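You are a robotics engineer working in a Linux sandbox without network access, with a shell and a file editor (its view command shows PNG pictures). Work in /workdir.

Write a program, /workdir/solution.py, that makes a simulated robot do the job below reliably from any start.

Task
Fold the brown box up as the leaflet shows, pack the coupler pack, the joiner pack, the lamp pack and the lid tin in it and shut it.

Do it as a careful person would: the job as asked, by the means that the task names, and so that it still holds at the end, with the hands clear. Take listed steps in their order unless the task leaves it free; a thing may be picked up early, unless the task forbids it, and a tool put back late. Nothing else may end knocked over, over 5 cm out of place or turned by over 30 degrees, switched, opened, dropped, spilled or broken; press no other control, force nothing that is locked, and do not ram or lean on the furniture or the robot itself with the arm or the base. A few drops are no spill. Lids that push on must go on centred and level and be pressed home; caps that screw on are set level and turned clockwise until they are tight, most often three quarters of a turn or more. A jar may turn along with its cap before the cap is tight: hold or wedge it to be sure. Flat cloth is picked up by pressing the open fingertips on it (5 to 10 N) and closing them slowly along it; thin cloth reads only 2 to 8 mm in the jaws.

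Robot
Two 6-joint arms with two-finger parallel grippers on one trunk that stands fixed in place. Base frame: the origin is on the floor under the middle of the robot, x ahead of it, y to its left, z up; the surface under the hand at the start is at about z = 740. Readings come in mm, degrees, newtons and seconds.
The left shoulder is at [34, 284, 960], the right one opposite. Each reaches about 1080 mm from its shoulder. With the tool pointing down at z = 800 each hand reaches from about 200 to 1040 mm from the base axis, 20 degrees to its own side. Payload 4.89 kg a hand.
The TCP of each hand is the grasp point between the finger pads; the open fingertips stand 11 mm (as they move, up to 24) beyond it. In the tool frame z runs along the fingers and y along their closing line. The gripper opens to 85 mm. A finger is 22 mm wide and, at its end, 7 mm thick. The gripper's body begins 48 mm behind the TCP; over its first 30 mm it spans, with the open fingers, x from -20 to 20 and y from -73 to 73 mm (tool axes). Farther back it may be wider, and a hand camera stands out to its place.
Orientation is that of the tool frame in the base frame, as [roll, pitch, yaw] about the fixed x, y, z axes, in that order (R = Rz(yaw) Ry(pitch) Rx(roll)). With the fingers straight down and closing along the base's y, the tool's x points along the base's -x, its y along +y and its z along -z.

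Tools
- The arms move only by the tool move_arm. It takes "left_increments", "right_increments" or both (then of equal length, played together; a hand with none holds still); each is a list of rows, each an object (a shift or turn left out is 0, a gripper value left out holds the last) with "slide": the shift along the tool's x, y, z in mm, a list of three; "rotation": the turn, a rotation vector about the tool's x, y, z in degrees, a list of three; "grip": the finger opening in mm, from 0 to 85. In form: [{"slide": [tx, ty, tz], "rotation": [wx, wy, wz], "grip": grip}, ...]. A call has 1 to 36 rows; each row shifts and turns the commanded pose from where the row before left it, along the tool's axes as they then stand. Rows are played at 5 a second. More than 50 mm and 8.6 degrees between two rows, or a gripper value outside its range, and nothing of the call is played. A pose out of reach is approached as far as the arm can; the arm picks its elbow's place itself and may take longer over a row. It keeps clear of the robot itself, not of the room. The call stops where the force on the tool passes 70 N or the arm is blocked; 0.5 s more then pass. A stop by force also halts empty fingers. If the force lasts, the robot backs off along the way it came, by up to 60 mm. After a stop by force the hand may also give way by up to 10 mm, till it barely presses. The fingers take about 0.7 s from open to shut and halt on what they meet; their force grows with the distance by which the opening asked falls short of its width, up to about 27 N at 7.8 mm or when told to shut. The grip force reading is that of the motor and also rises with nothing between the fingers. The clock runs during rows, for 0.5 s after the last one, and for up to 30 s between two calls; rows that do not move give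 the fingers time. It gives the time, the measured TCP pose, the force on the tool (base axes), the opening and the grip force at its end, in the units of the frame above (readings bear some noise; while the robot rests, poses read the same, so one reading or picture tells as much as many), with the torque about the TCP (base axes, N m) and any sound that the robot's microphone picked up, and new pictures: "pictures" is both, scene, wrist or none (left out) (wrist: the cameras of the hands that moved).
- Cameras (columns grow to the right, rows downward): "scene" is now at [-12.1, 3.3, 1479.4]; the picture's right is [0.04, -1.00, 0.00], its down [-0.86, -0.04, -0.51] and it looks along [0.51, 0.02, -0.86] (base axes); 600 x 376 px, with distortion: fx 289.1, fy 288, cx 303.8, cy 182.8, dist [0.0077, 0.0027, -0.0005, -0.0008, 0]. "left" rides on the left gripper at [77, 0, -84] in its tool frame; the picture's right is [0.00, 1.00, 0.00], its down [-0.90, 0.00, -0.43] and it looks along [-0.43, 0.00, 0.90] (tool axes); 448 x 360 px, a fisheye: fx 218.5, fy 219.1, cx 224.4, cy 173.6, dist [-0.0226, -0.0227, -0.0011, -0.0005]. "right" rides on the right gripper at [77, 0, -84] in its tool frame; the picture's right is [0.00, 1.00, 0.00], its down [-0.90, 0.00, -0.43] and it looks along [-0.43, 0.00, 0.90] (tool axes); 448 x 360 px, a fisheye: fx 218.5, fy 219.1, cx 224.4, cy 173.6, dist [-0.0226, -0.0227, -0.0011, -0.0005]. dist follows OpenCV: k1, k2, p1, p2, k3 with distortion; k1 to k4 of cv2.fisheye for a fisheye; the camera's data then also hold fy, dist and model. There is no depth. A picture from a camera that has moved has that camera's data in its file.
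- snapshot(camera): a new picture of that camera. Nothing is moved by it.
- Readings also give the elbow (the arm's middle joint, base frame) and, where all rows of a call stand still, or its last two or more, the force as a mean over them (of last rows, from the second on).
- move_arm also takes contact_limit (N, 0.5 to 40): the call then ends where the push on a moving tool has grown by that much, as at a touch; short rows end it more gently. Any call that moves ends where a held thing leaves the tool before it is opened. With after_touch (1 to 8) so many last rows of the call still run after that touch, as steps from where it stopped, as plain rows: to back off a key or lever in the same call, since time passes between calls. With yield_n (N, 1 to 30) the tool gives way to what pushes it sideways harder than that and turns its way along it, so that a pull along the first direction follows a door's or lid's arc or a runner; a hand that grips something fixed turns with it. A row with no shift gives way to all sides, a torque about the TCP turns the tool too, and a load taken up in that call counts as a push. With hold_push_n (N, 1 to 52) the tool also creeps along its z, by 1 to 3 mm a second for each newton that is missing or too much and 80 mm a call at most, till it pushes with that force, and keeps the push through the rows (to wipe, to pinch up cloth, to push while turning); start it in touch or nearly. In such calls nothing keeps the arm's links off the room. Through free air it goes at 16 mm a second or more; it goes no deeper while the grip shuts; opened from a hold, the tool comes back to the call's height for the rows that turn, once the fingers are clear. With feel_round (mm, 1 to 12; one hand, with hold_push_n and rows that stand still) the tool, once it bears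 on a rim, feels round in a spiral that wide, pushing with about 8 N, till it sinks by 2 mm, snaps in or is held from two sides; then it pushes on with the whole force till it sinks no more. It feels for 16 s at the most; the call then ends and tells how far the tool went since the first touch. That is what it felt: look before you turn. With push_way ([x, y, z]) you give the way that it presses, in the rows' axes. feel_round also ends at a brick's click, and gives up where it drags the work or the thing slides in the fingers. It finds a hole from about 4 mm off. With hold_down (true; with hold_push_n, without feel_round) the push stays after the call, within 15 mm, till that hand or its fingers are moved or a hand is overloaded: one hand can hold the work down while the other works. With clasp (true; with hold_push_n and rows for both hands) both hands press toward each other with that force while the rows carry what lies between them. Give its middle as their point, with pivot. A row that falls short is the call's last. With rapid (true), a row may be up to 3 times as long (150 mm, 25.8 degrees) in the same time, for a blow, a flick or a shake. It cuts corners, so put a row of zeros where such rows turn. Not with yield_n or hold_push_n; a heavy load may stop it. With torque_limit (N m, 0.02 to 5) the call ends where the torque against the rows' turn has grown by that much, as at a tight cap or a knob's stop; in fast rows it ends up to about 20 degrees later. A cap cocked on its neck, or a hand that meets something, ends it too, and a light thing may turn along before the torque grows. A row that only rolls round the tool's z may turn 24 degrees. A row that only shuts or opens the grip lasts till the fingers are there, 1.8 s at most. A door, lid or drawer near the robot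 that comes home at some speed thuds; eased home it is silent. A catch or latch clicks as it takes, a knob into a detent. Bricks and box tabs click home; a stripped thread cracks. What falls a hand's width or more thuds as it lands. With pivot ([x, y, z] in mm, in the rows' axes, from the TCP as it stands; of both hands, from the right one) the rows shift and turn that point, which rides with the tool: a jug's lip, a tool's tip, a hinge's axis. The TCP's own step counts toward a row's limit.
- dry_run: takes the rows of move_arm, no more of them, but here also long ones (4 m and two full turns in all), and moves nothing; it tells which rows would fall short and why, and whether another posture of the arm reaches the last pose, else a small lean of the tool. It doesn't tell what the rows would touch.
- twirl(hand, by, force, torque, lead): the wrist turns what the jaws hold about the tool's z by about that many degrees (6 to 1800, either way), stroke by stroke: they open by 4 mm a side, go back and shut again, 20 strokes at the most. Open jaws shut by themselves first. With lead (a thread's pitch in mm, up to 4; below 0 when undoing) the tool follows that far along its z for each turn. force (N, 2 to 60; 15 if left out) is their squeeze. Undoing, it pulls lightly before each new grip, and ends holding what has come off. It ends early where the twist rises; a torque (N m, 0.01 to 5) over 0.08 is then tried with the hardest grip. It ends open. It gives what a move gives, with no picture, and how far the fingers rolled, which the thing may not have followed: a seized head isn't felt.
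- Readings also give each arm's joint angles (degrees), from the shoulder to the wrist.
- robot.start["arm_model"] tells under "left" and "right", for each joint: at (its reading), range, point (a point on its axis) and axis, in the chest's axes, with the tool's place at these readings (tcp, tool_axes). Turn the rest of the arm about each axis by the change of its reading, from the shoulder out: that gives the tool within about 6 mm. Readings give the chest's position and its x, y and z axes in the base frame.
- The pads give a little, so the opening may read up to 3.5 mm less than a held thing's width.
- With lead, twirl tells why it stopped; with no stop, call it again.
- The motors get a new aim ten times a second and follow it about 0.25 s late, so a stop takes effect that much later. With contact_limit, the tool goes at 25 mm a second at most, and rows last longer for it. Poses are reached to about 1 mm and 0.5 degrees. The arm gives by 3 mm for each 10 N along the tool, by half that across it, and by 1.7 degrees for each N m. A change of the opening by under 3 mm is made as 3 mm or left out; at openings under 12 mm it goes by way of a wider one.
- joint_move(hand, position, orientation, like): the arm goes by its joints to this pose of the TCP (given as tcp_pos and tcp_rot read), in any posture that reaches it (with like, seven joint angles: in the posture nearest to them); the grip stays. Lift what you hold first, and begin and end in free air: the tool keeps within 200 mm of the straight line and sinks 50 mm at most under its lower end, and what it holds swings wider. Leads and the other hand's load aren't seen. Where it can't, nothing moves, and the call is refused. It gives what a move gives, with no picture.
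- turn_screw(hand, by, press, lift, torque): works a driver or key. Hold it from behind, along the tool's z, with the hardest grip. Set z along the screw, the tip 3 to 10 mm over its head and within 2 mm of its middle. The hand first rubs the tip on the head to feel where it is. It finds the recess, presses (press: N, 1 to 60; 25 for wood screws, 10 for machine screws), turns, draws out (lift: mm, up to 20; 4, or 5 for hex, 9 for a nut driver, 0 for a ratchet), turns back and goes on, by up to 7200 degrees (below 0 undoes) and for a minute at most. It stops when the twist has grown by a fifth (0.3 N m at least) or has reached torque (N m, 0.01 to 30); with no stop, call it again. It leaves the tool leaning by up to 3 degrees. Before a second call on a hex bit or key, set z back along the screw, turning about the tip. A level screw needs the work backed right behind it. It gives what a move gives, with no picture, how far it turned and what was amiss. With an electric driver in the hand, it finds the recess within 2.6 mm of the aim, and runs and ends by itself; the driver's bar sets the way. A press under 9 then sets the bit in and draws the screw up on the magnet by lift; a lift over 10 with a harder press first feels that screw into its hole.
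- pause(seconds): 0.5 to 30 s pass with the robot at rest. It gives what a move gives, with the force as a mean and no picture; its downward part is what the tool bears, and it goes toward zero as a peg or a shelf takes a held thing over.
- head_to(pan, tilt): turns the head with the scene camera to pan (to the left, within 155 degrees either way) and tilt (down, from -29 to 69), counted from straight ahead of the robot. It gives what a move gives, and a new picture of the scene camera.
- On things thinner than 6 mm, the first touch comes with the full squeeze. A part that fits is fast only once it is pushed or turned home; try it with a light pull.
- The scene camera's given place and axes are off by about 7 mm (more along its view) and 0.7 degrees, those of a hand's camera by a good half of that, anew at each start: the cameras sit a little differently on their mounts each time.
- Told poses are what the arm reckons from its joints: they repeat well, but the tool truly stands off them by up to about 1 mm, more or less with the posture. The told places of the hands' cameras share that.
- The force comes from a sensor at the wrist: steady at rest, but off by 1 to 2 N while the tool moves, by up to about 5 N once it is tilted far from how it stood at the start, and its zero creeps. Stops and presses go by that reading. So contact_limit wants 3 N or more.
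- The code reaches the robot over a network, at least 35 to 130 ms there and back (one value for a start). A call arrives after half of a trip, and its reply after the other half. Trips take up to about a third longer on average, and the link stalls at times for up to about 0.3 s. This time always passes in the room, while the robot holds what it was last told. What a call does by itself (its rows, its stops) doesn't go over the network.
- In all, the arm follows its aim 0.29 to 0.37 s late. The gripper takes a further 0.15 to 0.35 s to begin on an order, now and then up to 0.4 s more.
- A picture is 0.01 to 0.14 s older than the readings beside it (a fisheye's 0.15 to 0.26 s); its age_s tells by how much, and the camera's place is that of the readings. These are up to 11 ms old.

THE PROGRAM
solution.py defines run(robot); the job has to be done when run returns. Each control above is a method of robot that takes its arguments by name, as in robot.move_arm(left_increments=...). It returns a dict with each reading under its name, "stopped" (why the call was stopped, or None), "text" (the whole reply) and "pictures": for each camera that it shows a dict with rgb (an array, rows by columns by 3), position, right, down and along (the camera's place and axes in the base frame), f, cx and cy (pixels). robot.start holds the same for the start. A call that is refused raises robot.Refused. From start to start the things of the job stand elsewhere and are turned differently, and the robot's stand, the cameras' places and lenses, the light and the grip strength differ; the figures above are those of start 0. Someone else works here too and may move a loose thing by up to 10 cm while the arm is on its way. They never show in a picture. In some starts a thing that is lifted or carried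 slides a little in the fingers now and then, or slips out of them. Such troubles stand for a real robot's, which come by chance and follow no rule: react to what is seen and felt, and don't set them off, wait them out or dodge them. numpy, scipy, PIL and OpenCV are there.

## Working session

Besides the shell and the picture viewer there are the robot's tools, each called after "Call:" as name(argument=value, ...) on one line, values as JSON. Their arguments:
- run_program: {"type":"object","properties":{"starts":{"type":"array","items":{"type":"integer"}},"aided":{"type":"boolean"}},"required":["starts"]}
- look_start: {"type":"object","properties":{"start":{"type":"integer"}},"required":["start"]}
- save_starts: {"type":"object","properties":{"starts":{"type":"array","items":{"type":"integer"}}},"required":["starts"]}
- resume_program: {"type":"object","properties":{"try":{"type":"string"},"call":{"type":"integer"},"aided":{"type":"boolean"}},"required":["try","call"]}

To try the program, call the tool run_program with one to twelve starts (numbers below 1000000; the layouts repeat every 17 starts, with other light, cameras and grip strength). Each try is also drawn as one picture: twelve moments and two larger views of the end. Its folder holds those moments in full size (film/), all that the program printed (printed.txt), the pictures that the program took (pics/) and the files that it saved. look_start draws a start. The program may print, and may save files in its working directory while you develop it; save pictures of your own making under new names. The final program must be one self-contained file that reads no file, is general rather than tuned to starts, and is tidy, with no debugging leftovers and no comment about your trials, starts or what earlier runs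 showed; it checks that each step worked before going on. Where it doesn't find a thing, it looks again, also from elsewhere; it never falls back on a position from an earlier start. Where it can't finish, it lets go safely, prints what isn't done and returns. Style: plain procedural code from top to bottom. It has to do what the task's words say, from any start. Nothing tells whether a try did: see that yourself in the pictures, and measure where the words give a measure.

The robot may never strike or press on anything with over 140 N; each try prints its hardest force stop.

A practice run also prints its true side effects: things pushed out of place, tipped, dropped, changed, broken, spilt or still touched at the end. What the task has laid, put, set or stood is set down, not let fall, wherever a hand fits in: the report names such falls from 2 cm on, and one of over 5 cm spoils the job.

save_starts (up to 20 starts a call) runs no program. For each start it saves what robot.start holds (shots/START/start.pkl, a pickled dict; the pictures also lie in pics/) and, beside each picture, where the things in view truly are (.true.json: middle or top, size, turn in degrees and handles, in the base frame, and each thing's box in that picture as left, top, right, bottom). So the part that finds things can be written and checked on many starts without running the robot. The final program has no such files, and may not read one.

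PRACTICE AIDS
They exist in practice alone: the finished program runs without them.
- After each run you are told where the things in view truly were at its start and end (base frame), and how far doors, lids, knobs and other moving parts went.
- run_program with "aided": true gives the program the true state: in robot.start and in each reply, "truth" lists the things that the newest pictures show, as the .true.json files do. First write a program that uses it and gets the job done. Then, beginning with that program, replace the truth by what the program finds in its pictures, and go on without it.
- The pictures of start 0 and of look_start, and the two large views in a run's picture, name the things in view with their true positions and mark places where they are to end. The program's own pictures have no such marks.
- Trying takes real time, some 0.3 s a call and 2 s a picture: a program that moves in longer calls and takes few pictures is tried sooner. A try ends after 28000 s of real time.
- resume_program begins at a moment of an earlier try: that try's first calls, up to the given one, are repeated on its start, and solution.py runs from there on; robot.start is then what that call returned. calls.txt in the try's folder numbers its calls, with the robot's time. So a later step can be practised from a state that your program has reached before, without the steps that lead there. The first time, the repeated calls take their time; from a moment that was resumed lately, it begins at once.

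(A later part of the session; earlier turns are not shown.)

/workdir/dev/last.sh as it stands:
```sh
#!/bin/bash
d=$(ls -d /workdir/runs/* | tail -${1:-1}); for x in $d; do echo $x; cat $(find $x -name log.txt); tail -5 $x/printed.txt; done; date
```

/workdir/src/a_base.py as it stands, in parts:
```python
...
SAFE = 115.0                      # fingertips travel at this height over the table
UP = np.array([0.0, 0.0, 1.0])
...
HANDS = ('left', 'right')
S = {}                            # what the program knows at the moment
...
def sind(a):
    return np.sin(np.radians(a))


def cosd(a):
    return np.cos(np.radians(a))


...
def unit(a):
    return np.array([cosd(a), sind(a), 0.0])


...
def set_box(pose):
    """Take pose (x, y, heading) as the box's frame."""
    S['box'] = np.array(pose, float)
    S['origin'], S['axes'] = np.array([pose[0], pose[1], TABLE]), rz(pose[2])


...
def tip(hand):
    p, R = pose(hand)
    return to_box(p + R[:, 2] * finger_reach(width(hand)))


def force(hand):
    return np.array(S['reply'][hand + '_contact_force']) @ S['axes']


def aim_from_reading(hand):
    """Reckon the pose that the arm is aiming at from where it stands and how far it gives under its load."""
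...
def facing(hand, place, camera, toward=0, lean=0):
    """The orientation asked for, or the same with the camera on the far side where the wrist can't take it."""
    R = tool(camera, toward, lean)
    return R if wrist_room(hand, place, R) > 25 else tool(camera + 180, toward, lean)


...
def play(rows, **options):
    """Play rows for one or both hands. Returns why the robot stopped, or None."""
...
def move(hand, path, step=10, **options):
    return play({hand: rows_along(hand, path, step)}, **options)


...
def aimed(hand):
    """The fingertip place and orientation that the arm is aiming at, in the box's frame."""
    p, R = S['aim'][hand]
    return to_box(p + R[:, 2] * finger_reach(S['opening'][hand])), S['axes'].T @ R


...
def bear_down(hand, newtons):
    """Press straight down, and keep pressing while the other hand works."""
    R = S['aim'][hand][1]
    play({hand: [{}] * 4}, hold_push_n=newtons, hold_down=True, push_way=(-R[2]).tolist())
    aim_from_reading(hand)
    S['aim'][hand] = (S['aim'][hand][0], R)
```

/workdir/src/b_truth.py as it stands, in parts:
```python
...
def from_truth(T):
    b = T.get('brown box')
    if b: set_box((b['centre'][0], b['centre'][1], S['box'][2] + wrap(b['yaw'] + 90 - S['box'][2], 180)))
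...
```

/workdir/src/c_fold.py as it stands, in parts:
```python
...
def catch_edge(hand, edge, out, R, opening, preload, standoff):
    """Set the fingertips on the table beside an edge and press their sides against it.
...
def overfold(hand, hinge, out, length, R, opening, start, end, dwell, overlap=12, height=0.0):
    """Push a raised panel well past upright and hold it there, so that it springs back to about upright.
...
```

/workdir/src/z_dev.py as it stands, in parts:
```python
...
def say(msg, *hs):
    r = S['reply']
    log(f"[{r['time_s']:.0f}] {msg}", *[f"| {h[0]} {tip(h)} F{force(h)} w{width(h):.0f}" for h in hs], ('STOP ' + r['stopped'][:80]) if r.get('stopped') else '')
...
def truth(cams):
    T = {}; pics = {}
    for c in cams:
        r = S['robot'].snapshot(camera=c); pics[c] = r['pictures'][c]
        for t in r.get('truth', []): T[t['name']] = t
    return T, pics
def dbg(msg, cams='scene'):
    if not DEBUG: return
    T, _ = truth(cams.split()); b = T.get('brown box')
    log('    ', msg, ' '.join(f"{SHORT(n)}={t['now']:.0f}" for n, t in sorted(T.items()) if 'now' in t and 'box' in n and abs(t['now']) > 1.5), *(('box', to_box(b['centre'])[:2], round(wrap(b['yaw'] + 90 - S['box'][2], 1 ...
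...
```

```bash
cd /workdir && cat src/b_truth.py src/d_pack.py src/e_job.py src/z_dev.py; ls runs | tail -8
```

```text
# ---------------------------------------------------------------- TRUTH STUBS
def view(hand, u, v, camera, height=270, lean=22):
    """The pose from which the hand's camera, standing on the side `camera`, looks at (u, v)."""
    R = tool(camera, camera, lean)
    eye = np.array([u, v, height]) + unit(camera) * height * np.tan(np.radians(lean + 8))
    return eye - R @ [77, 0, -84 - finger_reach(85)], R, 85
def from_truth(T):
    b = T.get('brown box')
    if b: set_box((b['centre'][0], b['centre'][1], S['box'][2] + wrap(b['yaw'] + 90 - S['box'][2], 180)))
def survey():
    T = {t['name']: t for t in S['robot'].start['truth']}
    b = T['brown box']; w = [t for n, t in T.items() if 'wing' in n or 'back ear' in n]
    d = np.mean([t['centre'] for t in w], 0) - b['centre']
    a = b['yaw'] + 90
    if cosd(a - bearing(d)) < 0: a += 180
    set_box((b['centre'][0], b['centre'][1], wrap(a))); S['T0'] = T
    log('box', S['box']); keep('start', S['robot'].start['pictures'], T)
    for hand in HANDS:
        park(other(hand)); side = 1 if hand == 'left' else -1
        for k, world in enumerate((60 * side, 150 * side, 240 * side)):
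            travel(hand, *view(hand, 45, 0, world - S['box'][2], 300, 5))
            wait(0.5); T, pics = truth([hand]); keep('cal', pics, T)
def find_box(*hands):
    for hand in hands:
        s = 1 if S['hand'][1] == hand else -1
        if len(hands) == 1: travel(hand, *view(hand, 45, 0, 90 * s))
        else:
            travel(hand, *view(hand, 45, 0, 90 * s, 290, 30))
    wait(0.5)
    T, pics = truth(HANDS + ('scene',)); keep('find', pics, T); old = S['box']; from_truth(T)
    log('   find', S['box'] - old, 'brown box' in T)
def find_thing(name):
    T, pics = truth(('scene',)); keep('thing', pics, T)
    t = T.get(name) or S['T0'][name]
    return to_box(t['centre']), t['yaw'] - S['box'][2]
def look_at_thing(hand, name):
    wait(0.5)
    T, pics = truth((hand,)); keep('near', pics, T); t = T.get(name)
    if t: log('    ', name, to_box(t['centre']), round(wrap(t['yaw'] - S['box'][2], 180)), t['tilt'])


# ---------------------------------------------------------------- packing

def grasp_pose(hand, name, place, heading):
    """An orientation that closes the jaws along the thing's length, with the camera clear of the lid and of what stands behind."""
    choices = np.arange(0, 360, 30) if name == 'lid tin' else [heading + 90, heading - 90]

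    def merit(camera):
        at = place + 77 * unit(camera)
        from_lid = np.hypot(max(60 - at[0], at[0] - 210, 0), max(abs(at[1]) - 90, 0))
        return min(from_lid, 45) + min(wrist_room(hand, place, tool(camera)), 30) * 2 - 10 * cosd(camera + S['box'][2])

    return tool(max(choices, key=merit))


def pack(name):
    length = THINGS[name]['size'][0]
    place, heading = find_thing(name)
    hand = 'left' if to_base(place)[1] > S['box'][1] else 'right'
    park(other(hand))
    R = grasp_pose(hand, name, place, heading)
    opening = min(85, length + 18)
    travel(hand, (place[0], place[1], 60), R, opening)
    look_at_thing(hand, name)
    move(hand, [((place[0], place[1], 6), R, opening)])
    tcp = 6 + finger_reach(opening) - finger_reach(length)
    move(hand, [((place[0], place[1], 5), R, length)]); say('closing', hand)
    play({hand: [{'grip': length - 9}]}); say('gripped', hand)
    S['opening'][hand] = length - 9
    u, v = THINGS[name]['slot']
    R = facing(hand, (u, v, 0), 180)
    travel(hand, (u, v, 80), R, length - 9); say('carried', hand)
    look_at_thing(hand, name)
    move(hand, [((u, v, 18), R, length - 9)])
    move(hand, [((u, v, 2), R, length - 9)], 3, contact_limit=3); say('set down', hand)
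    place = tip(hand)
    move(hand, [(place, R, length + 5)]); say('opened', hand)
    move(hand, [((place[0], place[1], 70), R, length + 5)], 15)
    look_at_thing(hand, name)


# ---------------------------------------------------------------- the job

THINGS = {
    'coupler pack': {'size': (62, 40, 19), 'slot': (27, 35)},
    'lid tin': {'size': (45, 45, 18), 'slot': (27, -41)},
    'joiner pack': {'size': (60, 36, 18), 'slot': (-21, 36)},
    'lamp pack': {'size': (52, 38, 19), 'slot': (-21, -39)},
}


def job():
    survey()
    left_side = 1 if cosd(S['box'][2]) > 0 else -1
    S['hand'] = {left_side: 'left', -left_side: 'right'}
    m = S['mirror'] = left_side if sind(S['box'][2] - 6) > 0 else -left_side
    hold_for_side(-m)
    fold_side(-m)
    hold_for_side(m)
    fold_side(m)
    for s in (m, -m):
        if s != m:
            hold_for_side(s)
        fold_ear(s, -1)
        fold_ear(s, 1)
        true_up_side(s)
    crease_front()
    if not roll_front():
        raise RuntimeError('roll')
    press_tabs_home()
    let_go_of_front()
    if S['clicks'] < 2:
        raise RuntimeError('no clicks')
    S['angles'].update({'front': 89.5, 'top': 78.5, 'inner': 100.5, ('side', 1): 89, ('side', -1): 89})
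    park(*HANDS); find_box(*HANDS)
    fold_flap()
    fold_wing(m)
    fold_wing(-m)
    park(*HANDS); find_box(*HANDS)
    raise_back_wall()
    park(*HANDS); find_box(*HANDS)
    for name in THINGS:
        pack(name)
    park(*HANDS); find_box(*HANDS)
    if not shut_lid():
        raise RuntimeError('lid jam')
    park(*HANDS); find_box(*HANDS)
    dbg('end')


def run(robot):
    S.update(robot=robot, clicks=0, aim={}, clear=SAFE, angles={})
    set_box((450, 0, 0))
    note(robot.start)
    S['opening'] = {hand: min(85.0, width(hand)) for hand in HANDS}
    for hand in HANDS:
        aim_from_reading(hand)
    try:
        job()
    except RuntimeError as trouble:
        print('Not done:', trouble)
        log('NOT DONE', trouble); say('fail', *HANDS); dbg('fail', 'left right scene')


# ---------------------------------------------------------------- DEV
import pickle
np.set_printoptions(precision=1, suppress=True, linewidth=200)
def log(*a):
    with open('log.txt', 'a') as f: print(*a, file=f)
def say(msg, *hs):
    r = S['reply']
    log(f"[{r['time_s']:.0f}] {msg}", *[f"| {h[0]} {tip(h)} F{force(h)} w{width(h):.0f}" for h in hs], ('STOP ' + r['stopped'][:80]) if r.get('stopped') else '')
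SHORT = lambda n: ''.join(w[0] for w in n[10:].split()).upper() if n[10:] not in ('lid', 'lid flap') else n[10:].split()[-1]
def truth(cams):
    T = {}; pics = {}
    for c in cams:
        r = S['robot'].snapshot(camera=c); pics[c] = r['pictures'][c]
        for t in r.get('truth', []): T[t['name']] = t
    return T, pics
def dbg(msg, cams='scene'):
    if not DEBUG: return
    T, _ = truth(cams.split()); b = T.get('brown box')
    log('    ', msg, ' '.join(f"{SHORT(n)}={t['now']:.0f}" for n, t in sorted(T.items()) if 'now' in t and 'box' in n and abs(t['now']) > 1.5), *(('box', to_box(b['centre'])[:2], round(wrap(b['yaw'] + 90 - S['box'][2], 180), 1)) if b else ()))
def keep(tag, pics, T):
    S['n'] = S.get('n', 0) + 1
    pickle.dump({'pics': pics, 'T': T, 'box': S['box'], 'angles': dict(S['angles']), 'poses': {h: pose(h) for h in HANDS}, 'w': {h: width(h) for h in HANDS}}, open(f"d{S['n']:02d}_{tag}.pkl", 'wb'))
DEBUG = True
038_start0
039_start0
040_start0
041_start0
042_start0
043_start0
043_start1
043_start2
```

```bash
cd /workdir && for s in 0 1 2; do echo == $s; grep -n -A40 'inner' runs/043_start$s/log.txt | cut -c1-170 | head -50; done; ls runs/043_start0 | head -40; wc -l runs/043_start*/calls.txt
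```

```text
== 0
27:     inner IW=5 LBE=88 LFE=88 LS=81 RBE=88 RFE=89 RS=81 WT=81 box [ 4.  -0.3] 0.0
28-[266] catch 0 5 edge off -8.5 | l [-112.8   -0.3    0.3] F[-8.9 -0.8  4.8] w36 
29-[269] lifted | l [-69.1  -0.   49.7] F[-2.5  0.3  2.6] w36 
30-     front FW=38 IW=4 LBE=88 LFE=88 LS=81 RBE=88 RFE=89 RS=82 WT=79 box [ 4.  -0.3] 0.0
31-[278] straddle | l [-70.5  15.2  32.5] F[ 0.7 -0.5  0.1] w75 
32-[280] scooped | l [-40.2  14.8  59.3] F[-3.3  0.   1.2] w63 
33-     scooped FW=78 IW=4 LBE=88 LFE=94 LS=81 RBE=88 RFE=93 RS=82 WT=76 box [ 4.  -0.3] 0.0
34-[282] (-62, 35, 42, 40) | l [-48.3  14.7  49.4] F[-0.7 -0.6  0.6] w41 
35-[283] (-62, 35, 33, 38) | l [-46.3  15.   45.8] F[-1.3 -0.9  0. ] w38 
36-[285] (-62, 35, 19, 33) | l [-46.8  15.   41.2] F[-0.8 -0.8  0.4] w33 STOP stopped in row 2 (left hand): the held thing left the tool; the commanded pose i
37-[286] (-61.5, 34, 3, 26) | l [-46.7  14.9  38.7] F[-1.4  1.6  8.9] w30 
38-[288] (-61.3, 27, 0, 21) | l [-47.3  14.5  31.8] F[ 2.  -0.4  2. ] w21 STOP stopped in row 2 (left hand): the held thing left the tool; the commanded pose i
39-[290] (-61, 22, 0, 16) | l [-49.1  14.1  27.3] F[ 2.8 -0.7  0.3] w17 STOP stopped in row 3 (left hand): the held thing left the tool; the commanded pose i
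40-[291] (-61, 19, 0, 12) | l [-49.3  14.1  27. ] F[11.5  3.2 17.1] w17 
41-[293] (-61, 17, 0, 8) | l [-49.6  14.1  27.3] F[15.4  4.2 21.6] w17 
42-[294] (-60, 16, 0, 3) | l [-49.8  14.1  27.3] F[18.5  0.7 23.3] w17 
43-[294] (-59.5, 14.5, 0, 0) | l [-50.   14.   27.3] F[21.1  4.  24.3] w17 
44-NOT DONE roll
45-[294] fail | l [-50.   14.   27.3] F[21.1  4.  24.3] w17 | r [ 22.4 -12.    6.6] F[-0.8 -0.  27.8] w21 
46-     fail FW=89 IW=60 LBE=88 LFE=90 LS=91 RBE=88 RFE=90 RS=91 WT=98 box [ 3.  -0.2] 0.0
== 1
27:     inner IW=8 LBE=88 LFE=89 LS=81 RBE=88 RFE=88 RS=81 WT=81 box [0. 0.] 0.0
28-[272] catch 0 3 edge off -4.2 | l [-117.1   -0.2    0.4] F[-8.2  0.7  2.2] w36 
29-[275] lifted | l [-73.   -0.1  50.4] F[-3.1 -0.3  2.5] w36 
30-     front FW=36 IW=6 LBE=88 LFE=89 LS=81 RBE=88 RFE=88 RS=81 WT=82 box [-0.9  0.5] 0.0
31-[283] straddle | l [-70.4 -14.5  32.5] F[-0.   0.8  0.4] w74 
32-[286] scooped | l [-40.3 -14.9  58.8] F[-4.3  0.5 -0.3] w63 
33-     scooped FW=84 IW=6 LBE=88 LFE=101 LS=81 RBE=88 RFE=100 RS=81 WT=72 box [-0.9  0.5] 0.0
34-[287] (-62, 35, 42, 40) | l [-48.  -14.3  49.8] F[-2.5  0.8  2. ] w40 
35-[289] (-62, 35, 33, 38) | l [-47.4 -14.4  45.7] F[-1.7  1.8  2. ] w38 
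36-[291] (-62, 35, 19, 33) | l [-47.9 -14.7  41.4] F[-1.8 -0.6  2.8] w34 
37-[292] (-61.5, 34, 3, 26) | l [-48.9 -14.6  37.2] F[-0.3  0.3  4.9] w27 
38-[294] (-61.3, 27, 0, 21) | l [-50.8 -14.2  31.2] F[-0.6 -0.7  9.9] w22 
39-[297] (-61, 22, 0, 16) | l [-51.9 -14.2  22.7] F[-1.7 -1.3  0.5] w19 STOP stopped in row 2 (left hand): the held thing left the tool; the commanded pose i
40-[298] (-61, 19, 0, 12) | l [-52.4 -14.2  22.7] F[6.2 2.  7. ] w19 
41-[299] (-61, 17, 0, 8) | l [-52.6 -14.2  22.6] F[12.2 -1.6 13.1] w18 
42-[300] (-60, 16, 0, 3) | l [-52.9 -14.2  22.6] F[15.8 -0.4 15.5] w18 
43-[300] (-59.5, 14.5, 0, 0) | l [-53.1 -14.2  22.7] F[18.8 -2.6 21.6] w18 
44-     pinched FW=89 IW=61 LBE=88 LFE=90 LS=92 RBE=88 RFE=90 RS=92 WT=97 box [-0.9  0.5] 0.0
45-NOT DONE roll
46-[300] fail | l [-53.1 -14.2  22.7] F[18.8 -2.6 21.6] w18 | r [19.4 11.5  6.1] F[ 1.3 -1.8 27.5] w21 
47-     fail FW=89 IW=61 LBE=88 LFE=90 LS=92 RBE=88 RFE=90 RS=92 WT=97 box [-0.9  0.5] 0.0
== 2
27:     inner IW=83 LBE=88 LFE=87 LS=81 RBE=87 RFE=88 RS=82 WT=8 box [ 2.8 -1. ] 0.0
28-[259] catch 0 1 edge off -1.1 | r [-120.2    0.1    0.2] F[-9.   2.3  4.1] w36 
29-[262] lifted | r [-77.   -0.1  49.4] F[-3.5  0.4  3. ] w36 
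30-     front FW=37 IW=83 LBE=88 LFE=87 LS=81 RBE=87 RFE=88 RS=82 WT=8 box [ 2.8 -1. ] 0.0
31-[270] straddle | r [-70.5 -15.1  32.2] F[-0.7  0.5  0.2] w74 
32-[274] scooped | r [-39.5 -15.3  58.7] F[-4.   0.4  1.2] w62 
33-     scooped FW=81 IW=83 LBE=88 LFE=88 LS=81 RBE=87 RFE=88 RS=82 WT=8 box [ 2.8 -1. ] 0.0
34-[275] (-62, 35, 42, 40) | r [-48.6 -15.3  49.9] F[-2.7  1.   0.2] w41 
35-[277] (-62, 35, 33, 38) | r [-47.  -15.   45.3] F[-2.7  0.4 -2.2] w37 
36-[278] (-62, 35, 19, 33) | r [-46.5 -14.8  41.3] F[-0.3  0.   2.3] w32 
37-[280] (-61.5, 34, 3, 26) | r [-48.1 -15.1  36.5] F[2.9 1.9 3.3] w26 
38-[282] (-61.3, 27, 0, 21) | r [-49.6 -14.8  29.3] F[3.9 1.3 3.9] w22 
39-[283] (-61, 22, 0, 16) | r [-49.8 -14.7  26.4] F[ 7.1 -0.4  8.5] w17 
40-[285] (-61, 19, 0, 12) | r [-51.1 -14.8  23.9] F[ 9.6 -1.5  9.5] w14 
41-[286] (-61, 17, 0, 8) | r [-52.7 -14.7  21.6] F[ 9.7 -1.   9.8] w11 
42-[288] (-60, 16, 0, 3) | r [-53.9 -14.6  20.8] F[13.4 -1.4  8. ] w9 
43-[288] (-59.5, 14.5, 0, 0) | r [-54.  -14.6  20.7] F[12.6 -2.5 12.4] w9 
44-     pinched FW=91 IW=121 LBE=88 LFE=90 LS=89 RBE=87 RFE=90 RS=89 WT=58 box [ 1.9 -0.7] 0.0
45-[294] press 54 clicks 0 | l [-54.2  65.3  55.1] F[ 0.9 -0.5  3.2] w0 | r [-57.1 -14.3  20.8] F[-0.1  0.7  0.9] w9 
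46-[295] press 50 clicks 0 | l [-54.   65.4  54.8] F[-0.1 -0.3 13.9] w0 | r [-57.  -14.4  20.8] F[ 0.8 -0.2  1. ] w9 
47-[296] press 46 clicks 0 | l [-54.2  65.4  54.6] F[ 0.1  2.9 27.9] w0 | r [-57.1 -14.4  20.7] F[ 0.9  1.3 -0.1] w9 
48-[297] press 43 clicks 0 | l [-54.   65.5  54.4] F[-2.6  2.6 36.2] w0 | r [-57.  -14.4  20.7] F[ 1.3 -0.4  0.2] w9 
49-[298] press 40 clicks 0 | l [-54.1  65.3  54.2] F[-0.6  6.4 42.8] w0 | r [-57.2 -14.5  20.7] F[ 1.1  0.3 -0.2] w9 
50-[299] press 37 clicks 0 | l [-53.9  65.   54.1] F[-1.   6.2 50.1] w0 | r [-57.3 -14.5  20.6] F[ 1.2 -0.7 -0.5] w9 
51-[300] press 34 clicks 0 | l [-53.7  65.1  53.5] F[-0.7  7.3 57.3] w0 | r [-57.3 -14.6  20.6] F[ 0.8 -1.4 -0.5] w9 
52-     pressed FW=90 IW=111 LBE=88 LFE=90 LS=89 RBE=87 RFE=90 RS=89 WT=69 box [-1.3 -0.6] 0.0
53-NOT DONE no clicks
54-[305] fail | l [-54.9  65.1  79.6] F[ 1.3 -0.3  0.2] w0 | r [-56.9 -14.5  69.7] F[-0.6  0.3 -0.8] w29 
55-     fail FW=86 IW=97 LBE=88 LFE=89 LS=88 RBE=87 RFE=89 RS=88 WT=42 box [-12.1  -4.1] 1.0
calls.txt
d01_start.pkl
d02_cal.pkl
d03_cal.pkl
d04_cal.pkl
d05_cal.pkl
d06_cal.pkl
d07_cal.pkl
d08_find.pkl
d09_find.pkl
d10_find.pkl
d11_find.pkl
film
film.png
log.txt
pics
printed.txt
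solution.py
 164 runs/043_start0/calls.txt
 163 runs/043_start1/calls.txt
 176 runs/043_start2/calls.txt
 503 total
```

```bash
cd /workdir && cat dev/steps.py | head -220
```

```text
def hand(s): return S['hands'][s]
def other(h): return 'left' if h == 'right' else 'right'
def up_to(h, z):
    p, R = S['cmd'][h]; t = Bx(p + R[:, 2] * tiplen(S['g'][h]))
    if t[2] < z: mv(h, [((t[0], t[1], z), S['B'].T @ R, S['g'][h])])
def park(s, g=50):
    h = hand(s); up_to(h, 110); mv(h, [((0, 200 * s, 130), tool(90 * s), g)])
def press(h, spot, R, g, n=25):
    up_to(h, 110)
    mv(h, [((spot[0], spot[1], 110), R, g), ((spot[0], spot[1], 9), R, g)]); hold(h, n); say('hold', h)
def lift_edge(h, hinge, out, L, R, g, end=80, want=11):
    n = unit(out); hinge = np.array([hinge[0], hinge[1], 0.])
    p, t = catch(h, hinge + n * L, out, R, g, want)
    mv(h, [(p - n * L * (1 - cosd(a)) + UP * L * sind(a), R, g) for a in np.linspace(0, end, int(end / 6) + 1)[1:]]); say('lifted', h)
    q = p - n * L * (1 - cosd(end)) + UP * L * sind(end)
    mv(h, [(q + n * 8 + UP * 8, R, g), (p + n * 10 + UP * (L + 5), R, g)], step=15)
    return t - n * (11 + L)
def overfold(h, hinge, out, L, R, g, a0, a1, dwell, o=12, hz=0):
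    n = unit(out); hinge = np.array([hinge[0], hinge[1], hz + 0.]); pts = []
    def at(a):
        if a <= 90: return hinge + n * (L * cosd(a) + 1.5 * sind(a) + 11) + UP * (L * sind(a) - o)
        return hinge + n * ((L - o) * cosd(a) + 1.5 * sind(a) + 11) + UP * (1.5 + (L - o) * sind(a) - 1.5 * cosd(a))
    z0 = max(2, L * sind(a0) - o)
    start = hinge + n * (L + 17)
    arc = [at(a) for a in np.linspace(a0, a1, int((a1 - a0) / 8) + 2)]
    mv(h, [(start + UP * (L + 5), R, g), (start + UP * z0, R, g)] + [(p, R, g) for p in arc]); say('overfolded', h)
    if dwell: note(S['robot'].pause(seconds=dwell))
    back = [at(a) for a in np.linspace(a1, a1 * 0.4, 8)[1:]]
    mv(h, [(p, R, g) for p in back] + [(back[-1] + n * 8 + UP * 40, R, g)])
def fold_side(s):
    h = hand(s); R = tool(90 * s)
    park(s, 60); press(other(h), (0, -45 * s), tool(-90 * s, -90 * s, 15), 50)
    hinge = lift_edge(h, (0, 91.5 * s), 90 * s, 45, R, 60); print('hinge', hinge)
    overfold(h, hinge, 90 * s, 45, R, 60, 38, 138, 15); angles()
def fold_ear(s, e, end=160, debug=False):
    """e: +1 back, -1 front"""
    h = hand(s); z = 12; r = 35
    def at(a, gap=0):
        d = np.array([cosd(a), -sind(a)]); n = np.array([sind(a), cosd(a)])
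        c = np.array([55.7, 93.5]) + d * r + n * (1.5 + 11 * abs(n[1]) + 10 * abs(n[0]) + gap)
        return np.array([e * c[0], s * c[1], z]), tool(90 * s, np.degrees(np.arctan2(s * n[1], e * n[0])), 9 * cosd(a) + 9), 0
    up_to(h, 70)
    p0, R, g = at(0, 14)
    mv(h, [(p0 + UP * 58, R, 0), (p0, R, 0)])
    if debug:
        for a in range(0, end + 1, 20):
            mv(h, [at(a - 10), at(a)]); say(f'{a}', h); angles(h)
            if np.linalg.norm(force(h)) > 10: return
    else:
        mv(h, [at(a) for a in range(0, end + 1, 10)]); say('ear', h); angles()
    note(S['robot'].pause(seconds=3))
    p, R, g = at(end - 30)
    mv(h, [at(end - 15), (p, R, 0), (p + UP * 30, R, 0), (p + UP * 58, R, 0)]); angles()
def chain(al, ph, r):
    d = lambda a: np.array([-cosd(a), sind(a)])
    g = al + ph
    return np.array([-59.3, 1.5]) + 45 * d(al) + 6.7 * d(al + ph / 2) + r * d(g) + 1.5 * np.array([-sind(g), -cosd(g)])
def raise_front(h, du=0, debug=False):
    tau = 15; o = 14; R = tool(180, 180, tau); g = 36
    def at(al, ph):
        c = chain(al, ph, 41) - o * np.array([-sind(tau), cosd(tau)]) if al + ph < 90 - tau else chain(al, ph, 41 - o)
        c = c - 11 * np.array([cosd(tau), sind(tau)])
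        return np.array([c[0] + du, 0, max(c[1], 4)]), R, g
    p = at(0, 30)[0]
    mv(h, [((-178 + du, 0, 50), R, g), ((-178 + du, 0, p[2]), R, g), at(0, 30)])
    path = [(4, 35), (10, 40), (18, 44), (26, 48), (34, 52), (42, 55), (50, 58), (58, 61), (66, 64), (74, 66), (82, 68), (90, 70)]
    if debug:
        for k in range(0, 12, 2):
            mv(h, [at(*x) for x in path[k:k + 2]]); say(f'{path[k+1]}', h); angles(h)
    else:
        mv(h, [at(*x) for x in path]); say('front up', h); angles()
    note(S['robot'].pause(seconds=5))
    p = at(50, 35)[0]
    mv(h, [at(80, 55), at(65, 45), (p, R, g), (p + [-25, 0, 10], R, g)]); angles()
def nudge(s):
    h = hand(s); R = tool(90 * s); up_to(h, 70)
    mv(h, [((0, 125 * s, 70), R, 30), ((0, 125 * s, 33), R, 30), ((0, 111 * s, 33), R, 30)])
    mv(h, [((0, 102.5 * s, 33), R, 30)], step=5); say('nudge', h); angles(h)
    mv(h, [((0, 120 * s, 35), R, 30), ((0, 125 * s, 70), R, 30)]); angles(h)
def roll_over(h, s=1, v=0, debug=False):
    def at(u, z, tau, w):
        return np.array([u + w / 2 * cosd(tau), v, z + w / 2 * sind(tau)]), tool(90 * s, 180, tau), w
    def arc(a, r=35): return (-59.3 - r * cosd(a) - 1.5 * sind(a), 1.5 + r * sind(a) - 1.5 * cosd(a), 45, 62)
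    up_to(h, 60)
    mv(h, [at(-145, 50, 45, 62), at(-125, 15, 45, 62)])
    mv(h, [at(*arc(a)) for a in range(20, 90, 7)], step=15); say('scooped', h); angles(h)
    path = [(-62, 35, 45, 40), (-62, 35, 33, 38), (-62, 35, 19, 33), (-61.5, 34, 3, 26), (-61.3, 27, 0, 21), (-61, 22, 0, 16), (-61, 19, 0, 12), (-61, 17, 0, 8), (-60, 16, 0, 3), (-59, 13, 0, 0)]
    for x in path:
        mv(h, [at(*x)], step=4); say(f'{x}', h); angles(h)
        if np.linalg.norm(force(h)) > 25: return
    note(S['robot'].pause(seconds=2))
    mv(h, [at(-67, 15, 0, 22)]); say('open', h); angles(h)
    mv(h, [at(-67, 70, 0, 22)]); angles(h + ' scene')
def fold_wing(s, a1=168):
    h = hand(s); R = tool(90 * s); up_to(h, 110)
    mv(h, [((172, 150 * s, 110), R, 14)])
    hinge = lift_edge(h, (172, 87 * s), 90 * s, 36, R, 14); print('hinge', hinge)
    overfold(h, hinge, 90 * s, 36, R, 14, 38, a1, 3, o=9); angles(h)
def fold_flap(h, a1=170, v=0):
    R = tool(180); up_to(h, 110)
    mv(h, [((265, v, 110), R, 36)])
    hinge = lift_edge(h, (212.4, v), 0, 36.2, R, 36, want=14); print('hinge', hinge)
    overfold(h, hinge, 0, 36.2, R, 36, 38, a1, 10, o=9); angles(h)
def lid_at(b, l, r, lean, v=0, gap=0, g=0):
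    t = b + l
    p = np.array([59.3 + 45 * cosd(b), 1.5 + 45 * sind(b)]) + r * np.array([cosd(t), sind(t)]) + (1.5 + gap) * np.array([sind(t), -cosd(t)])
    if r < 0: p = np.array([59.3, 1.5]) + (45 + r) * np.array([cosd(b), sind(b)]) + (1.5 + gap) * np.array([sind(b), -cosd(b)])
    if t < 90 - lean: p = p + (108 - r) * (np.array([cosd(t), sind(t)]) - np.array([sind(lean), cosd(lean)]))
    p = p + 11 * np.array([cosd(lean), -sind(lean)])
    return np.array([p[0], v, p[1]]), tool(180, 0, lean), g
def back_up(h, v=0, debug=False):
    R = tool(180, 0, 25); up_to(h, 110)
    mv(h, [((255, v, 110), R, 36), ((250, v, 12), R, 36), ((240, v, 7), R, 36)]); f0 = force(h)
    p = np.array([230., v, 7]); 
    for i in range(8):
        mv(h, [(p, R, 36)]); f = (force(h) - f0)[0]; say('catch', h)
        if f > 4.5: break
        p[0] -= 1.5
    L = 157
    mv(h, [(p + [-L * (1 - cosd(a)) - 9 * sind(a), 0, L * sind(a) - 9 * (1 - cosd(a))], R, 36) for a in np.linspace(0, 60, 11)[1:]]); say('lifted', h); angles(h + ' scene')
    t = tip(h)
    mv(h, [(t + [25, 0, 15], R, 36)])
    p, R, g = lid_at(15, 0, 92, 25, v, 0, 36)
    mv(h, [((250, v, 130), R, g), ((245, v, 80), R, g), (p + [25, 0, 0], R, g)]); angles(h + ' scene')
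    mv(h, [lid_at(b, 0, 92, 25, v, 0, 36) for b in range(15, 91, 5)]); say('back up', h); angles(h)
    note(S['robot'].pause(seconds=3))
    mv(h, [lid_at(b, 0, 92, 25, v, 0, 36) for b in range(85, 39, -5)]); angles(h + ' scene')
def shut(h, v=0, r=80):
    mv(h, [lid_at(40, 0, 92, 25, v, 0, 0)])
    for b, l, rr, lean in [(60, 0, 92, 25), (75, 0, 88, 25), (90, 0, r, 25), (90, 15, r, 20), (90, 30, r, 20), (90, 45, r, 20), (88, 56, r, 18), (86, 64, r, 14), (85, 72, r, 10), (85, 80, r, 7), (86, 86, r, 4), (89, 88, r, 0), (90, 90, r, 0), (90, 92, r, 0), (90, 94, r, 0)]:
        mv(h, [lid_at(b, l, rr, lean, v)], step=5); say(f'{b} {l}', h, other(h)); angles(h + ' ' + other(h))
        if force(h)[2] > 15: break
```

```bash
cd /workdir && sed -n '125,176p' runs/043_start2/calls.txt | cut -c1-150; cat dev/e.py | head -60; grep -n "press\|pinch" runs/022_start0/printed.txt runs/022_start0/log.txt 2>/dev/null | cut -c1-200 | head -30
```

```text
125 231.5 s move_arm
126 232.4 s move_arm
127 233.2 s move_arm
128 234.0 s move_arm
129 237.2 s move_arm
130 238.7 s move_arm
131 240.3 s move_arm
132 244.5 s move_arm
133 250.1 s pause
134 252.7 s move_arm
135 252.7 s snapshot
136 253.8 s move_arm
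137 255.0 s move_arm
138 256.8 s move_arm
139 257.6 s move_arm
140 258.4 s move_arm
141 259.2 s move_arm
142 262.5 s move_arm
143 263.9 s move_arm
144 263.9 s snapshot
145 265.2 s move_arm
146 268.6 s move_arm
147 270.2 s move_arm
148 273.5 s move_arm
149 273.5 s snapshot
150 274.9 s move_arm
151 276.6 s move_arm
152 278.2 s move_arm
153 280.0 s move_arm
154 281.6 s move_arm
155 283.2 s move_arm
156 284.6 s move_arm
157 286.1 s move_arm
158 287.5 s move_arm
159 288.3 s move_arm
160 288.3 s snapshot
161 289.9 s move_arm
162 292.9 s move_arm
163 294.1 s move_arm
164 295.1 s move_arm
165 296.4 s move_arm
166 297.4 s move_arm
167 298.4 s move_arm
168 299.4 s move_arm
169 300.4 s move_arm
170 302.1 s move_arm
171 302.1 s snapshot
172 303.3 s move_arm
173 305.0 s move_arm
174 305.0 s snapshot
175 305.1 s snapshot
176 305.1 s snapshot
OVER=154
def ang():
    S['T'] = {}
    for c in ('left', 'right'): snap(c)
    print('    ', ' '.join(f"{SHORT(n)}={t['now']:.1f}" for n, t in sorted(S['T'].items()) if 'now' in t and SHORT(n) in ('BW', 'lid', 'flap')), S['T'].get('brown box lid', {}).get('centre'))
def close_lid():
    R = tool(180, 180, 0)
    mv('left', [((-60, 40, 110), R, 0), ((-60, 40, 53), R, 0)]); hold('left', 15); say('corner', 'left')
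    back_up('right', -25, True); box_from_truth()
    h = 'right'; v = -25; r = 88
    mv(h, [lid_at(b, l, rr, lean, v) for b, l, rr, lean in [(40, 0, 92, 25), (60, 0, 92, 25), (75, 0, 88, 25), (90, 0, r, 25), (90, 15, r, 20), (90, 30, r, 20), (90, 44, r, 20)]], step=10)
    for b, l, rr, lean in [(90, 50, r, 20), (90, 53, r, 20), (90, 56, r, 18), (90, 60, r, 18), (90, 64, r, 14), (90, 70, r, 10), (90, 79, r, 10)]:
        mv(h, [lid_at(b, l, rr, lean, v)], step=5); say(f'{b} {l}', h, other(h)); ang()
        if force(h)[2] > 15: return
    mv('left', [((-66, 40, 54), R, 0), ((-90, 40, 60), R, 0)])
    mv(h, [lid_at(b, l, rr, lean, v) for b, l, rr, lean in [(90, 82, r, 7), (90, 86, r, 4), (90, 88, r, 0), (90, 90, r, 0)]], step=5); ang()
    t = tip(h); R = tool(180)
    for z in (44, 40, 36, 33):
        mv(h, [((t[0], t[1], z), R, 0)]); say(f'{z}', h); ang()
    note(S['robot'].pause(seconds=15))
    for z in (38, 42, 44, 47, 50, 55, 65, 90):
        mv(h, [((t[0], t[1], z), R, 0)]); say(f'{z}', h); ang()
    note(S['robot'].pause(seconds=10)); ang()
def run(robot):
    init(robot); snap('scene'); box_from_truth(0)
    press('left', (115, 10), tool(180, 180, 25), 20, 32)
    up_to('right', 110); mv('right', [((265, -10, 110), tool(180), 36)])
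    overfold('right', (212.4, -10), 0, 36.2, tool(180), 36, 60, OVER, 10, o=9); ang()
    park(-1); park(1); box_from_truth()
    close_lid()
```

```bash
cd /workdir && sed -n '20,27p' runs/043_start0/log.txt | cut -c1-160; sed -n '108,122p' runs/043_start0/calls.txt | tr '\n' ';'
cat > src/r_resume.py <<'EOF'
def resume(heading, clear=SAFE):
    set_box((450, 0, heading))
    T, _ = truth(HANDS + ('scene',)); from_truth(T); S['T0'] = T
    left_side = 1 if cosd(S['box'][2]) > 0 else -1
    S['hand'] = {left_side: 'left', -left_side: 'right'}
    S['mirror'] = left_side if sind(S['box'][2] - 6) > 0 else -left_side
    S['clear'] = clear
    for hand in HANDS: aim_from_reading(hand)
    return S['mirror']
EOF
cat > src/x.py <<'EOF'
def job():
    m = resume(4)
    hand, holder = S['hand'][-m], S['hand'][m]
    R = facing(hand, (-140, 0, 0), 180)
    out = 180; n = unit(out); opening = 36
    p, edge = catch_edge(hand, (-152, 0), out, R, opening, 12, 16)
    L = 38
    for a in range(10, 81, 10):
        move(hand, [(p - n * L * (1 - cosd(b)) + UP * L * sind(b), R, opening) for b in (a - 5, a)], 20)
        say(f'{a}', hand); dbg('', hand)
    q = p - n * L * (1 - cosd(80)) + UP * L * sind(80)
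    move(hand, [(q + 8 * n + 8 * UP, R, opening), (p + 10 * n + UP * 50, R, opening)], 15); dbg('', hand)
    overfold(hand, (edge[0] + 41, 0), 180, 41, R, 36, 30, 165, 5, height=4)
    dbg('inner')
EOF
dev/build.sh a_base.py b_truth.py c_fold.py d_pack.py e_job.py z_dev.py r_resume.py x.py
```

```text
[204] ear | l [29.6 65.7 11.9] F[ 0.7 -0.5  0.8] w0 
     trued LBE=88 LFE=88 LS=81 RBE=88 RFE=89 RS=81 box [0. 0.] 0.0
[225] hold | r [ 20.2 -11.4   6.6] F[-5.9  0.6 28. ] w22 
   find [0. 0. 0.] True
[237] catch 0 1 edge off 1.3 | l [-164.3    0.3    0.2] F[-10.   -0.1   4.3] w36 
[240] lifted | l [-125.2   -0.1   43.9] F[-3.8 -1.   2.9] w36 
[253] overfolded 3.4 | l [-90.5  -0.5  16.7] F[0.  0.4 4.4] w37 
     inner IW=5 LBE=88 LFE=88 LS=81 RBE=88 RFE=89 RS=81 WT=81 box [ 4.  -0.3] 0.0
108 214.2 s move_arm;109 214.2 s snapshot;110 215.3 s move_arm;111 217.2 s move_arm;112 218.3 s move_arm;113 219.6 s move_arm;114 222.1 s move_arm;115 223.8 s move_arm;116 225.3 s move_arm;117 227.6 s move_arm;118 228.6 s pause;119 228.7 s snapshot;120 228.7 s snapshot;121 228.8 s snapshot;122 232.5 s move_arm;
```

Call:
resume_program(try="043_start0", call=121, aided=true)

```text
start 0: the program ran to its end; ended at 265 s after 32 calls; force stops 0; side effects: spares box is still touched; picture: runs/044_start0/film.png
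truly, at the start (base frame, mm): brown box middle [433.0, -70.0, 741.0], turned -86.0 degrees; coupler pack middle [382.0, 185.0, 749.0], turned -80.0 degrees; brown box inside top [435.0, -70.0, 743.0], turned -86.0 degrees; joiner pack middle [504.0, 131.0, 749.0], turned 135.0 degrees; lamp pack middle [571.0, -254.0, 749.0], turned -46.0 degrees; lid tin middle [400.0, -284.0, 749.0], turned 128.0 degrees; folded red t-shirt middle [390.0, -487.0, 771.0], turned 1.0 degrees; brown box left back ear middle [506.0, 49.0, 741.0], turned to 0.0 degrees (shut 90.0, open 0.0); folded red t-shirt middle [397.0, -477.0, 750.0], turned -1.0 degrees; brown box left lid wing middle [587.0, 44.0, 741.0], turned to 0.0 degrees (shut 90.0, open 0.0); brown box left side middle [426.0, 44.0, 741.0], turned to 0.0 degrees (shut 90.0, open 0.0); brown box right back ear middle [522.0, -178.0, 741.0], turned to 0.0 degrees (shut 90.0, open 0.0); brown box right side middle [441.0, -184.0, 741.0], turned to 0.0 degrees (shut 90.0, open 0.0); brown box right lid wing middle [601.0, -162.0, 741.0], turned to 0.0 degrees (shut 90.0, open 0.0); brown box left front ear middle [341.0, 38.0, 741.0], turned to -0.0 degrees (shut 90.0, open 0.0); brown box right front ear middle [357.0, -189.0, 741.0], turned to -0.0 degrees (shut 90.0, open 0.0)
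truly, at the end (base frame, mm): brown box middle [440.0, -71.0, 741.0], turned -86.0 degrees; coupler pack middle [382.0, 185.0, 749.0], turned -80.0 degrees; brown box inside top [441.0, -71.0, 743.0], turned -86.0 degrees; joiner pack middle [504.0, 131.0, 749.0], turned 135.0 degrees; lamp pack middle [571.0, -254.0, 749.0], turned -46.0 degrees; lid tin middle [400.0, -284.0, 749.0], turned 128.0 degrees; brown box right back ear middle [501.0, -137.0, 767.0], turned to 88.0 degrees (shut 90.0, open 0.0); brown box back wall middle [521.0, -65.0, 741.0], turned to 0.2 degrees (shut 90.0, open 0.0); brown box inner wall middle [329.0, -79.0, 766.0], turned to 78.8 degrees (shut 90.0, open 0.0); brown box right side middle [446.0, -166.0, 764.0], turned to 81.4 degrees (shut 90.0, open 0.0); brown box left back ear middle [492.0, 3.0, 767.0], turned to 87.6 degrees (shut 90.0, open 0.0); brown box right front ear middle [388.0, -141.0, 768.0], turned to 89.1 degrees (shut 90.0, open 0.0); brown box wall top middle [332.0, -78.0, 743.0], turned to 8.6 degrees (shut 90.0, open 0.0); brown box front wall middle [358.0, -76.0, 742.0], turned to 1.2 degrees (shut 90.0, open 0.0); brown box left side middle [433.0, 24.0, 764.0], turned to 81.2 degrees (shut 90.0, open 0.0); brown box left front ear middle [378.0, -8.0, 768.0], turned to 87.6 degrees (shut 90.0, open 0.0)
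truly, parts that move: brown box left back ear turns from 90 (shut) to 0 (open) degrees: 0 at the start, -2.9 to 154 on the way, 87.6 at the end; brown box left lid wing turns from 90 (shut) to 0 (open) degrees: 0 at the start, 0 to 0 on the way, -0 at the end; brown box left side turns from 90 (shut) to 0 (open) degrees: 0 at the start, 0 to 135.8 on the way, 81.2 at the end; brown box right back ear turns from 90 (shut) to 0 (open) degrees: 0 at the start, -3.8 to 155.3 on the way, 88 at the end; brown box right side turns from 90 (shut) to 0 (open) degrees: 0 at the start, 0 to 136.3 on the way, 81.4 at the end; brown box right lid wing turns from 90 (shut) to 0 (open) degrees: 0 at the start, 0 to 0 on the way, -0 at the end; brown box left front ear turns from 90 (shut) to 0 (open) degrees: -0 at the start, -2.9 to 154 on the way, 87.6 at the end; brown box right front ear turns from 90 (shut) to 0 (open) degrees: -0 at the start, -3.8 to 154.6 on the way, 89.1 at the end
```

```bash
cd /workdir && dev/last.sh | cut -c1-150 | sed 's/LBE.*RS=..//'
```

```text
/workdir/runs/044_start0
[238] catch 0 2 edge off 0.6 | l [-163.6   -0.4    0.3] F[-11.3   0.1   4.3] w36 
[239] 10 | l [-162.3   -0.2    5.3] F[-8.3  1.8  0.4] w36 
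      FW=2  box [ 2.  -0.1] 0.0
[240] 20 | l [-161.5   -0.4   12. ] F[-9.9 -0.5  0.4] w36 
      FW=4 IW=3  WT=3 box [ 3.  -0.2] 0.0
[241] 30 | l [-159.     0.    18.2] F[-13.6  -0.4   1.8] w36 
      FW=4 IW=6  WT=7 box [ 4.  -0.3] 0.0
[242] 40 | l [-156.2   -0.4   24. ] F[-15.6   1.9   3.2] w36 
      FW=4 IW=11  WT=12 box [ 4.  -0.3] 0.0
[244] 50 | l [-150.7   -0.2   30. ] F[-14.2   0.3   5.6] w36 
      IW=19  WT=20 box [ 5.  -0.3] 0.0
[245] 60 | l [-145.9   -0.4   35.1] F[-13.7   2.1   8.7] w37 
      IW=28  WT=21 box [ 5.  -0.3] 0.0
[247] 70 | l [-135.7   -1.3   35.9] F[-3.4 -0.6  2.1] w34 
      IW=44  WT=20 box [ 5.  -0.3] 0.0
[249] 80 | l [-129.3   -1.1   37.1] F[-4.1 -0.1  2.6] w33 
      FW=4 IW=50  WT=20 box [ 5.  -0.3] 0.0
      IW=23  WT=7 box [ 5.  -0.3] 0.0
[263] overfolded 2.6 | l [-96.5  -0.5  15.7] F[-2.4  1.   3.3] w36 
     inner IW=79  WT=9 box [ 5.  -0.3] 0.0
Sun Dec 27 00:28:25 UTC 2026
```

```bash
cd /workdir && cat > src/x.py <<'EOF'
def job():
    m = resume(20)
    pincher, hand = S['hand'][-m], S['hand'][m]
    S['opening'][pincher] = 0
    v = 65 * m
    R = facing(hand, (-55, v, 50), 90 * m, 90 * m, 25)
    place, held = aimed(hand)
    move(hand, [((place[0], place[1], 90), held, 20)], 20); say('holder off', pincher); dbg('', pincher)
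    bear_down(pincher, 18); say('bearing', pincher); dbg('', pincher)
    u = tip(pincher)[0] - 1
    move(hand, [((20, 80 * m, 90), R, 0), ((u, v, 80), R, 0), ((u, v, 60), R, 0)], 20)
    free = force(hand)
    for z in (54, 50, 46, 43, 40, 37, 34):
        move(hand, [((u, v, z), R, 0)], 2)
        say(f'press {z} clicks {S["clicks"]}', hand, pincher); dbg('', pincher)
        if S['clicks'] >= 2 or (force(hand) - free)[2] > 50:
            break
    move(hand, [((u, v, 80), R, 0)])
    dbg('pressed', pincher)
EOF
dev/build.sh a_base.py b_truth.py c_fold.py d_pack.py e_job.py z_dev.py r_resume.py x.py
```

```text
(no output)
```

Call:
resume_program(try="043_start2", call=160, aided=true)

```text
start 2: the program ran to its end; ended at 305 s after 24 calls; force stops 0; side effects: spares box front is still touched; spares box inner is still touched; picture: runs/045_start2/film.png
truly, at the start (base frame, mm): brown box middle [372.0, 27.0, 741.0], turned -70.0 degrees; coupler pack middle [302.0, 203.0, 749.0], turned -159.0 degrees; brown box inside top [374.0, 27.0, 743.0], turned -70.0 degrees; joiner pack middle [432.0, 297.0, 749.0], turned 121.0 degrees; lamp pack middle [457.0, -174.0, 749.0], turned -81.0 degrees; lid tin middle [259.0, -192.0, 749.0], turned 74.0 degrees; brown box right back ear middle [487.0, -53.0, 741.0], turned to 0.0 degrees (shut 90.0, open 0.0); brown box right lid wing middle [558.0, -17.0, 741.0], turned to 0.0 degrees (shut 90.0, open 0.0); brown box right side middle [410.0, -81.0, 741.0], turned to 0.0 degrees (shut 90.0, open 0.0); box leaflet middle [809.0, 41.0, 873.0], turned -82.0 degrees; brown box left lid wing middle [489.0, 178.0, 741.0], turned to 0.0 degrees (shut 90.0, open 0.0); brown box right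 front ear middle [331.0, -109.0, 741.0], turned to -0.0 degrees (shut 90.0, open 0.0); brown box lid middle [521.0, 80.0, 741.0], turned to -0.0 degrees (shut 90.0, open 0.0); brown box back wall middle [449.0, 54.0, 741.0], turned to -0.0 degrees (shut 90.0, open 0.0); brown box lid flap middle [589.0, 104.0, 741.0], turned to 0.0 degrees (shut 90.0, open 0.0); brown box left back ear middle [410.0, 161.0, 741.0], turned to 0.0 degrees (shut 90.0, open 0.0)
truly, at the end (base frame, mm): brown box middle [373.0, 25.0, 742.0], turned -71.0 degrees; coupler pack middle [302.0, 203.0, 749.0], turned -159.0 degrees; brown box inside top [374.0, 26.0, 743.0], turned -71.0 degrees; lamp pack middle [457.0, -174.0, 749.0], turned -81.0 degrees; lid tin middle [259.0, -192.0, 749.0], turned 74.0 degrees; brown box wall top middle [320.0, 7.0, 787.0], turned to 77.9 degrees (shut 90.0, open 0.0); brown box inner wall middle [323.0, 8.0, 766.0], turned to 102.6 degrees (shut 90.0, open 0.0); brown box front wall middle [317.0, 6.0, 764.0], turned to 89.7 degrees (shut 90.0, open 0.0); brown box right front ear middle [341.0, -53.0, 765.0], turned to 89.6 degrees (shut 90.0, open 0.0); brown box left front ear middle [299.0, 67.0, 765.0], turned to 89.6 degrees (shut 90.0, open 0.0); brown box right side middle [403.0, -61.0, 764.0], turned to 88.7 degrees (shut 90.0, open 0.0); brown box left side middle [342.0, 112.0, 764.0], turned to 88.7 degrees (shut 90.0, open 0.0); brown box right back ear middle [448.0, -19.0, 765.0], turned to 87.1 degrees (shut 90.0, open 0.0); brown box left back ear middle [404.0, 107.0, 765.0], turned to 88.3 degrees (shut 90.0, open 0.0); brown box back wall middle [450.0, 53.0, 742.0], turned to -0.3 degrees (shut 90.0, open 0.0); brown box lid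 middle [522.0, 78.0, 742.0], turned to -0.2 degrees (shut 90.0, open 0.0)
truly, parts that move: brown box right back ear turns from 90 (shut) to 0 (open) degrees: 0 at the start, -3.9 to 153.2 on the way, 87.1 at the end; brown box right lid wing turns from 90 (shut) to 0 (open) degrees: 0 at the start, 0 to 0 on the way, 0 at the end; brown box right side turns from 90 (shut) to 0 (open) degrees: 0 at the start, 0 to 136.3 on the way, 88.7 at the end; brown box left lid wing turns from 90 (shut) to 0 (open) degrees: 0 at the start, 0 to 0 on the way, -0 at the end; brown box right front ear turns from 90 (shut) to 0 (open) degrees: -0 at the start, -3.9 to 154.5 on the way, 89.6 at the end; brown box lid turns from 90 (shut) to 0 (open) degrees: -0 at the start, -0.2 to -0 on the way, -0.2 at the end; brown box back wall turns from 90 (shut) to 0 (open) degrees: -0 at the start, -0.3 to 0.2 on the way, -0.3 at the end; brown box lid flap turns from 90 (shut) to 0 (open) degrees: 0 at the start, 0 to 0 on the way, 0 at the end
```

```bash
cd /workdir && dev/last.sh | cut -c1-150 | sed 's/LBE.*RS=..//'
```

```text
/workdir/runs/045_start2
[290] holder off | r [-59.  -13.7  20.6] F[ 4.6 -0.5 15.8] w9 
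      FW=91 IW=120  WT=59 box [-3.2  0.1] 0.0
[292] bearing | r [-59.3 -13.7  20.6] F[ 4.5  0.4 14.8] w9 
      FW=91 IW=120  WT=60 box [-3.2  0.1] 0.0
[296] press 54 clicks 0 | l [-61.   65.   55.3] F[ 0.5 -0.5  2.7] w0 | r [-59.4 -13.7  20.5] F[ 2.6  0.7 18.4] w9 
      FW=91 IW=120  WT=60 box [-3.2  0.1] 0.0
[298] press 50 clicks 0 | l [-60.9  65.   53.9] F[-0.5  0.1 11. ] w0 | r [-59.5 -13.6  20.4] F[ 3.5  0.8 16.8] w9 
      FW=91 IW=120  WT=60 box [-3.2  0.1] 0.0
[299] press 46 clicks 0 | l [-60.9  65.   53.6] F[-1.9  1.2 20.8] w0 | r [-59.5 -13.6  20.4] F[ 4.9  0.9 15.3] w9 
      FW=90 IW=119  WT=60 box [-3.2  0.1] 0.0
[300] press 43 clicks 0 | l [-60.8  65.   53.5] F[-2.3  2.1 30.5] w0 | r [-59.6 -13.7  20.3] F[ 4.9  0.8 15. ] w9 
      FW=90 IW=119  WT=61 box [-3.2  0.1] 0.0
[301] press 40 clicks 0 | l [-60.8  65.1  53.4] F[-2.5  4.9 39.3] w0 | r [-59.6 -13.7  20.2] F[ 4.3  0.5 15.9] w9 
      FW=90 IW=118  WT=62 box [-3.2  0.1] 0.0
[302] press 37 clicks 0 | l [-60.7  65.1  53.2] F[-3.2  5.4 47.7] w0 | r [-59.7 -13.6  19.9] F[ 4.3 -0.8 17.6] w9 
      FW=90 IW=116  WT=64 box [-3.2  0.1] -1.0
[303] press 34 clicks 0 | l [-60.5  64.7  52.4] F[-4.2  6.9 53.5] w0 | r [-59.8 -13.9  18.9] F[ 4.6 -0.6 15.3] w9 
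      FW=90 IW=106  WT=74 box [-3.5 -0.9] -1.0
     pressed FW=90 IW=103  WT=78 box [-3.5 -0.9] -1.0
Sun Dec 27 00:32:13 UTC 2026
```

```bash
cd /workdir && cat > src/x.py <<'EOF'
def job():
    m = resume(20)
    pincher, hand = S['hand'][-m], S['hand'][m]
    S['opening'][pincher] = 0
    v = 65 * m
    R = facing(hand, (-55, v, 50), 90 * m, 90 * m, 25)
    place, held = aimed(hand)
    move(hand, [((place[0], place[1], 90), held, 20)], 20); say('holder off', pincher); dbg('', pincher)
    u = tip(pincher)[0] - 0.5
    move(hand, [((20, 80 * m, 90), R, 0), ((u, v, 80), R, 0), ((u, v, 60), R, 0)], 20)
    free = force(hand)
    for z in (54, 46, 43):
        move(hand, [((u, v, z), R, 0)], 2)
        say(f'press {z} clicks {S["clicks"]}', hand, pincher); dbg('', pincher)
    for g in (6, 9, 12, 15):
        play({pincher: [{'grip': g}, {}]})
        say(f'grip {g} clicks {S["clicks"]}', hand, pincher); dbg('', pincher)
    move(hand, [((u, v, 80), R, 0)])
    dbg('pressed', pincher)
EOF
dev/build.sh a_base.py b_truth.py c_fold.py d_pack.py e_job.py z_dev.py r_resume.py x.py; grep -i -c click runs/045_start2/*.txt
```

```text
runs/045_start2/calls.txt:0
runs/045_start2/log.txt:7
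runs/045_start2/printed.txt:0
```

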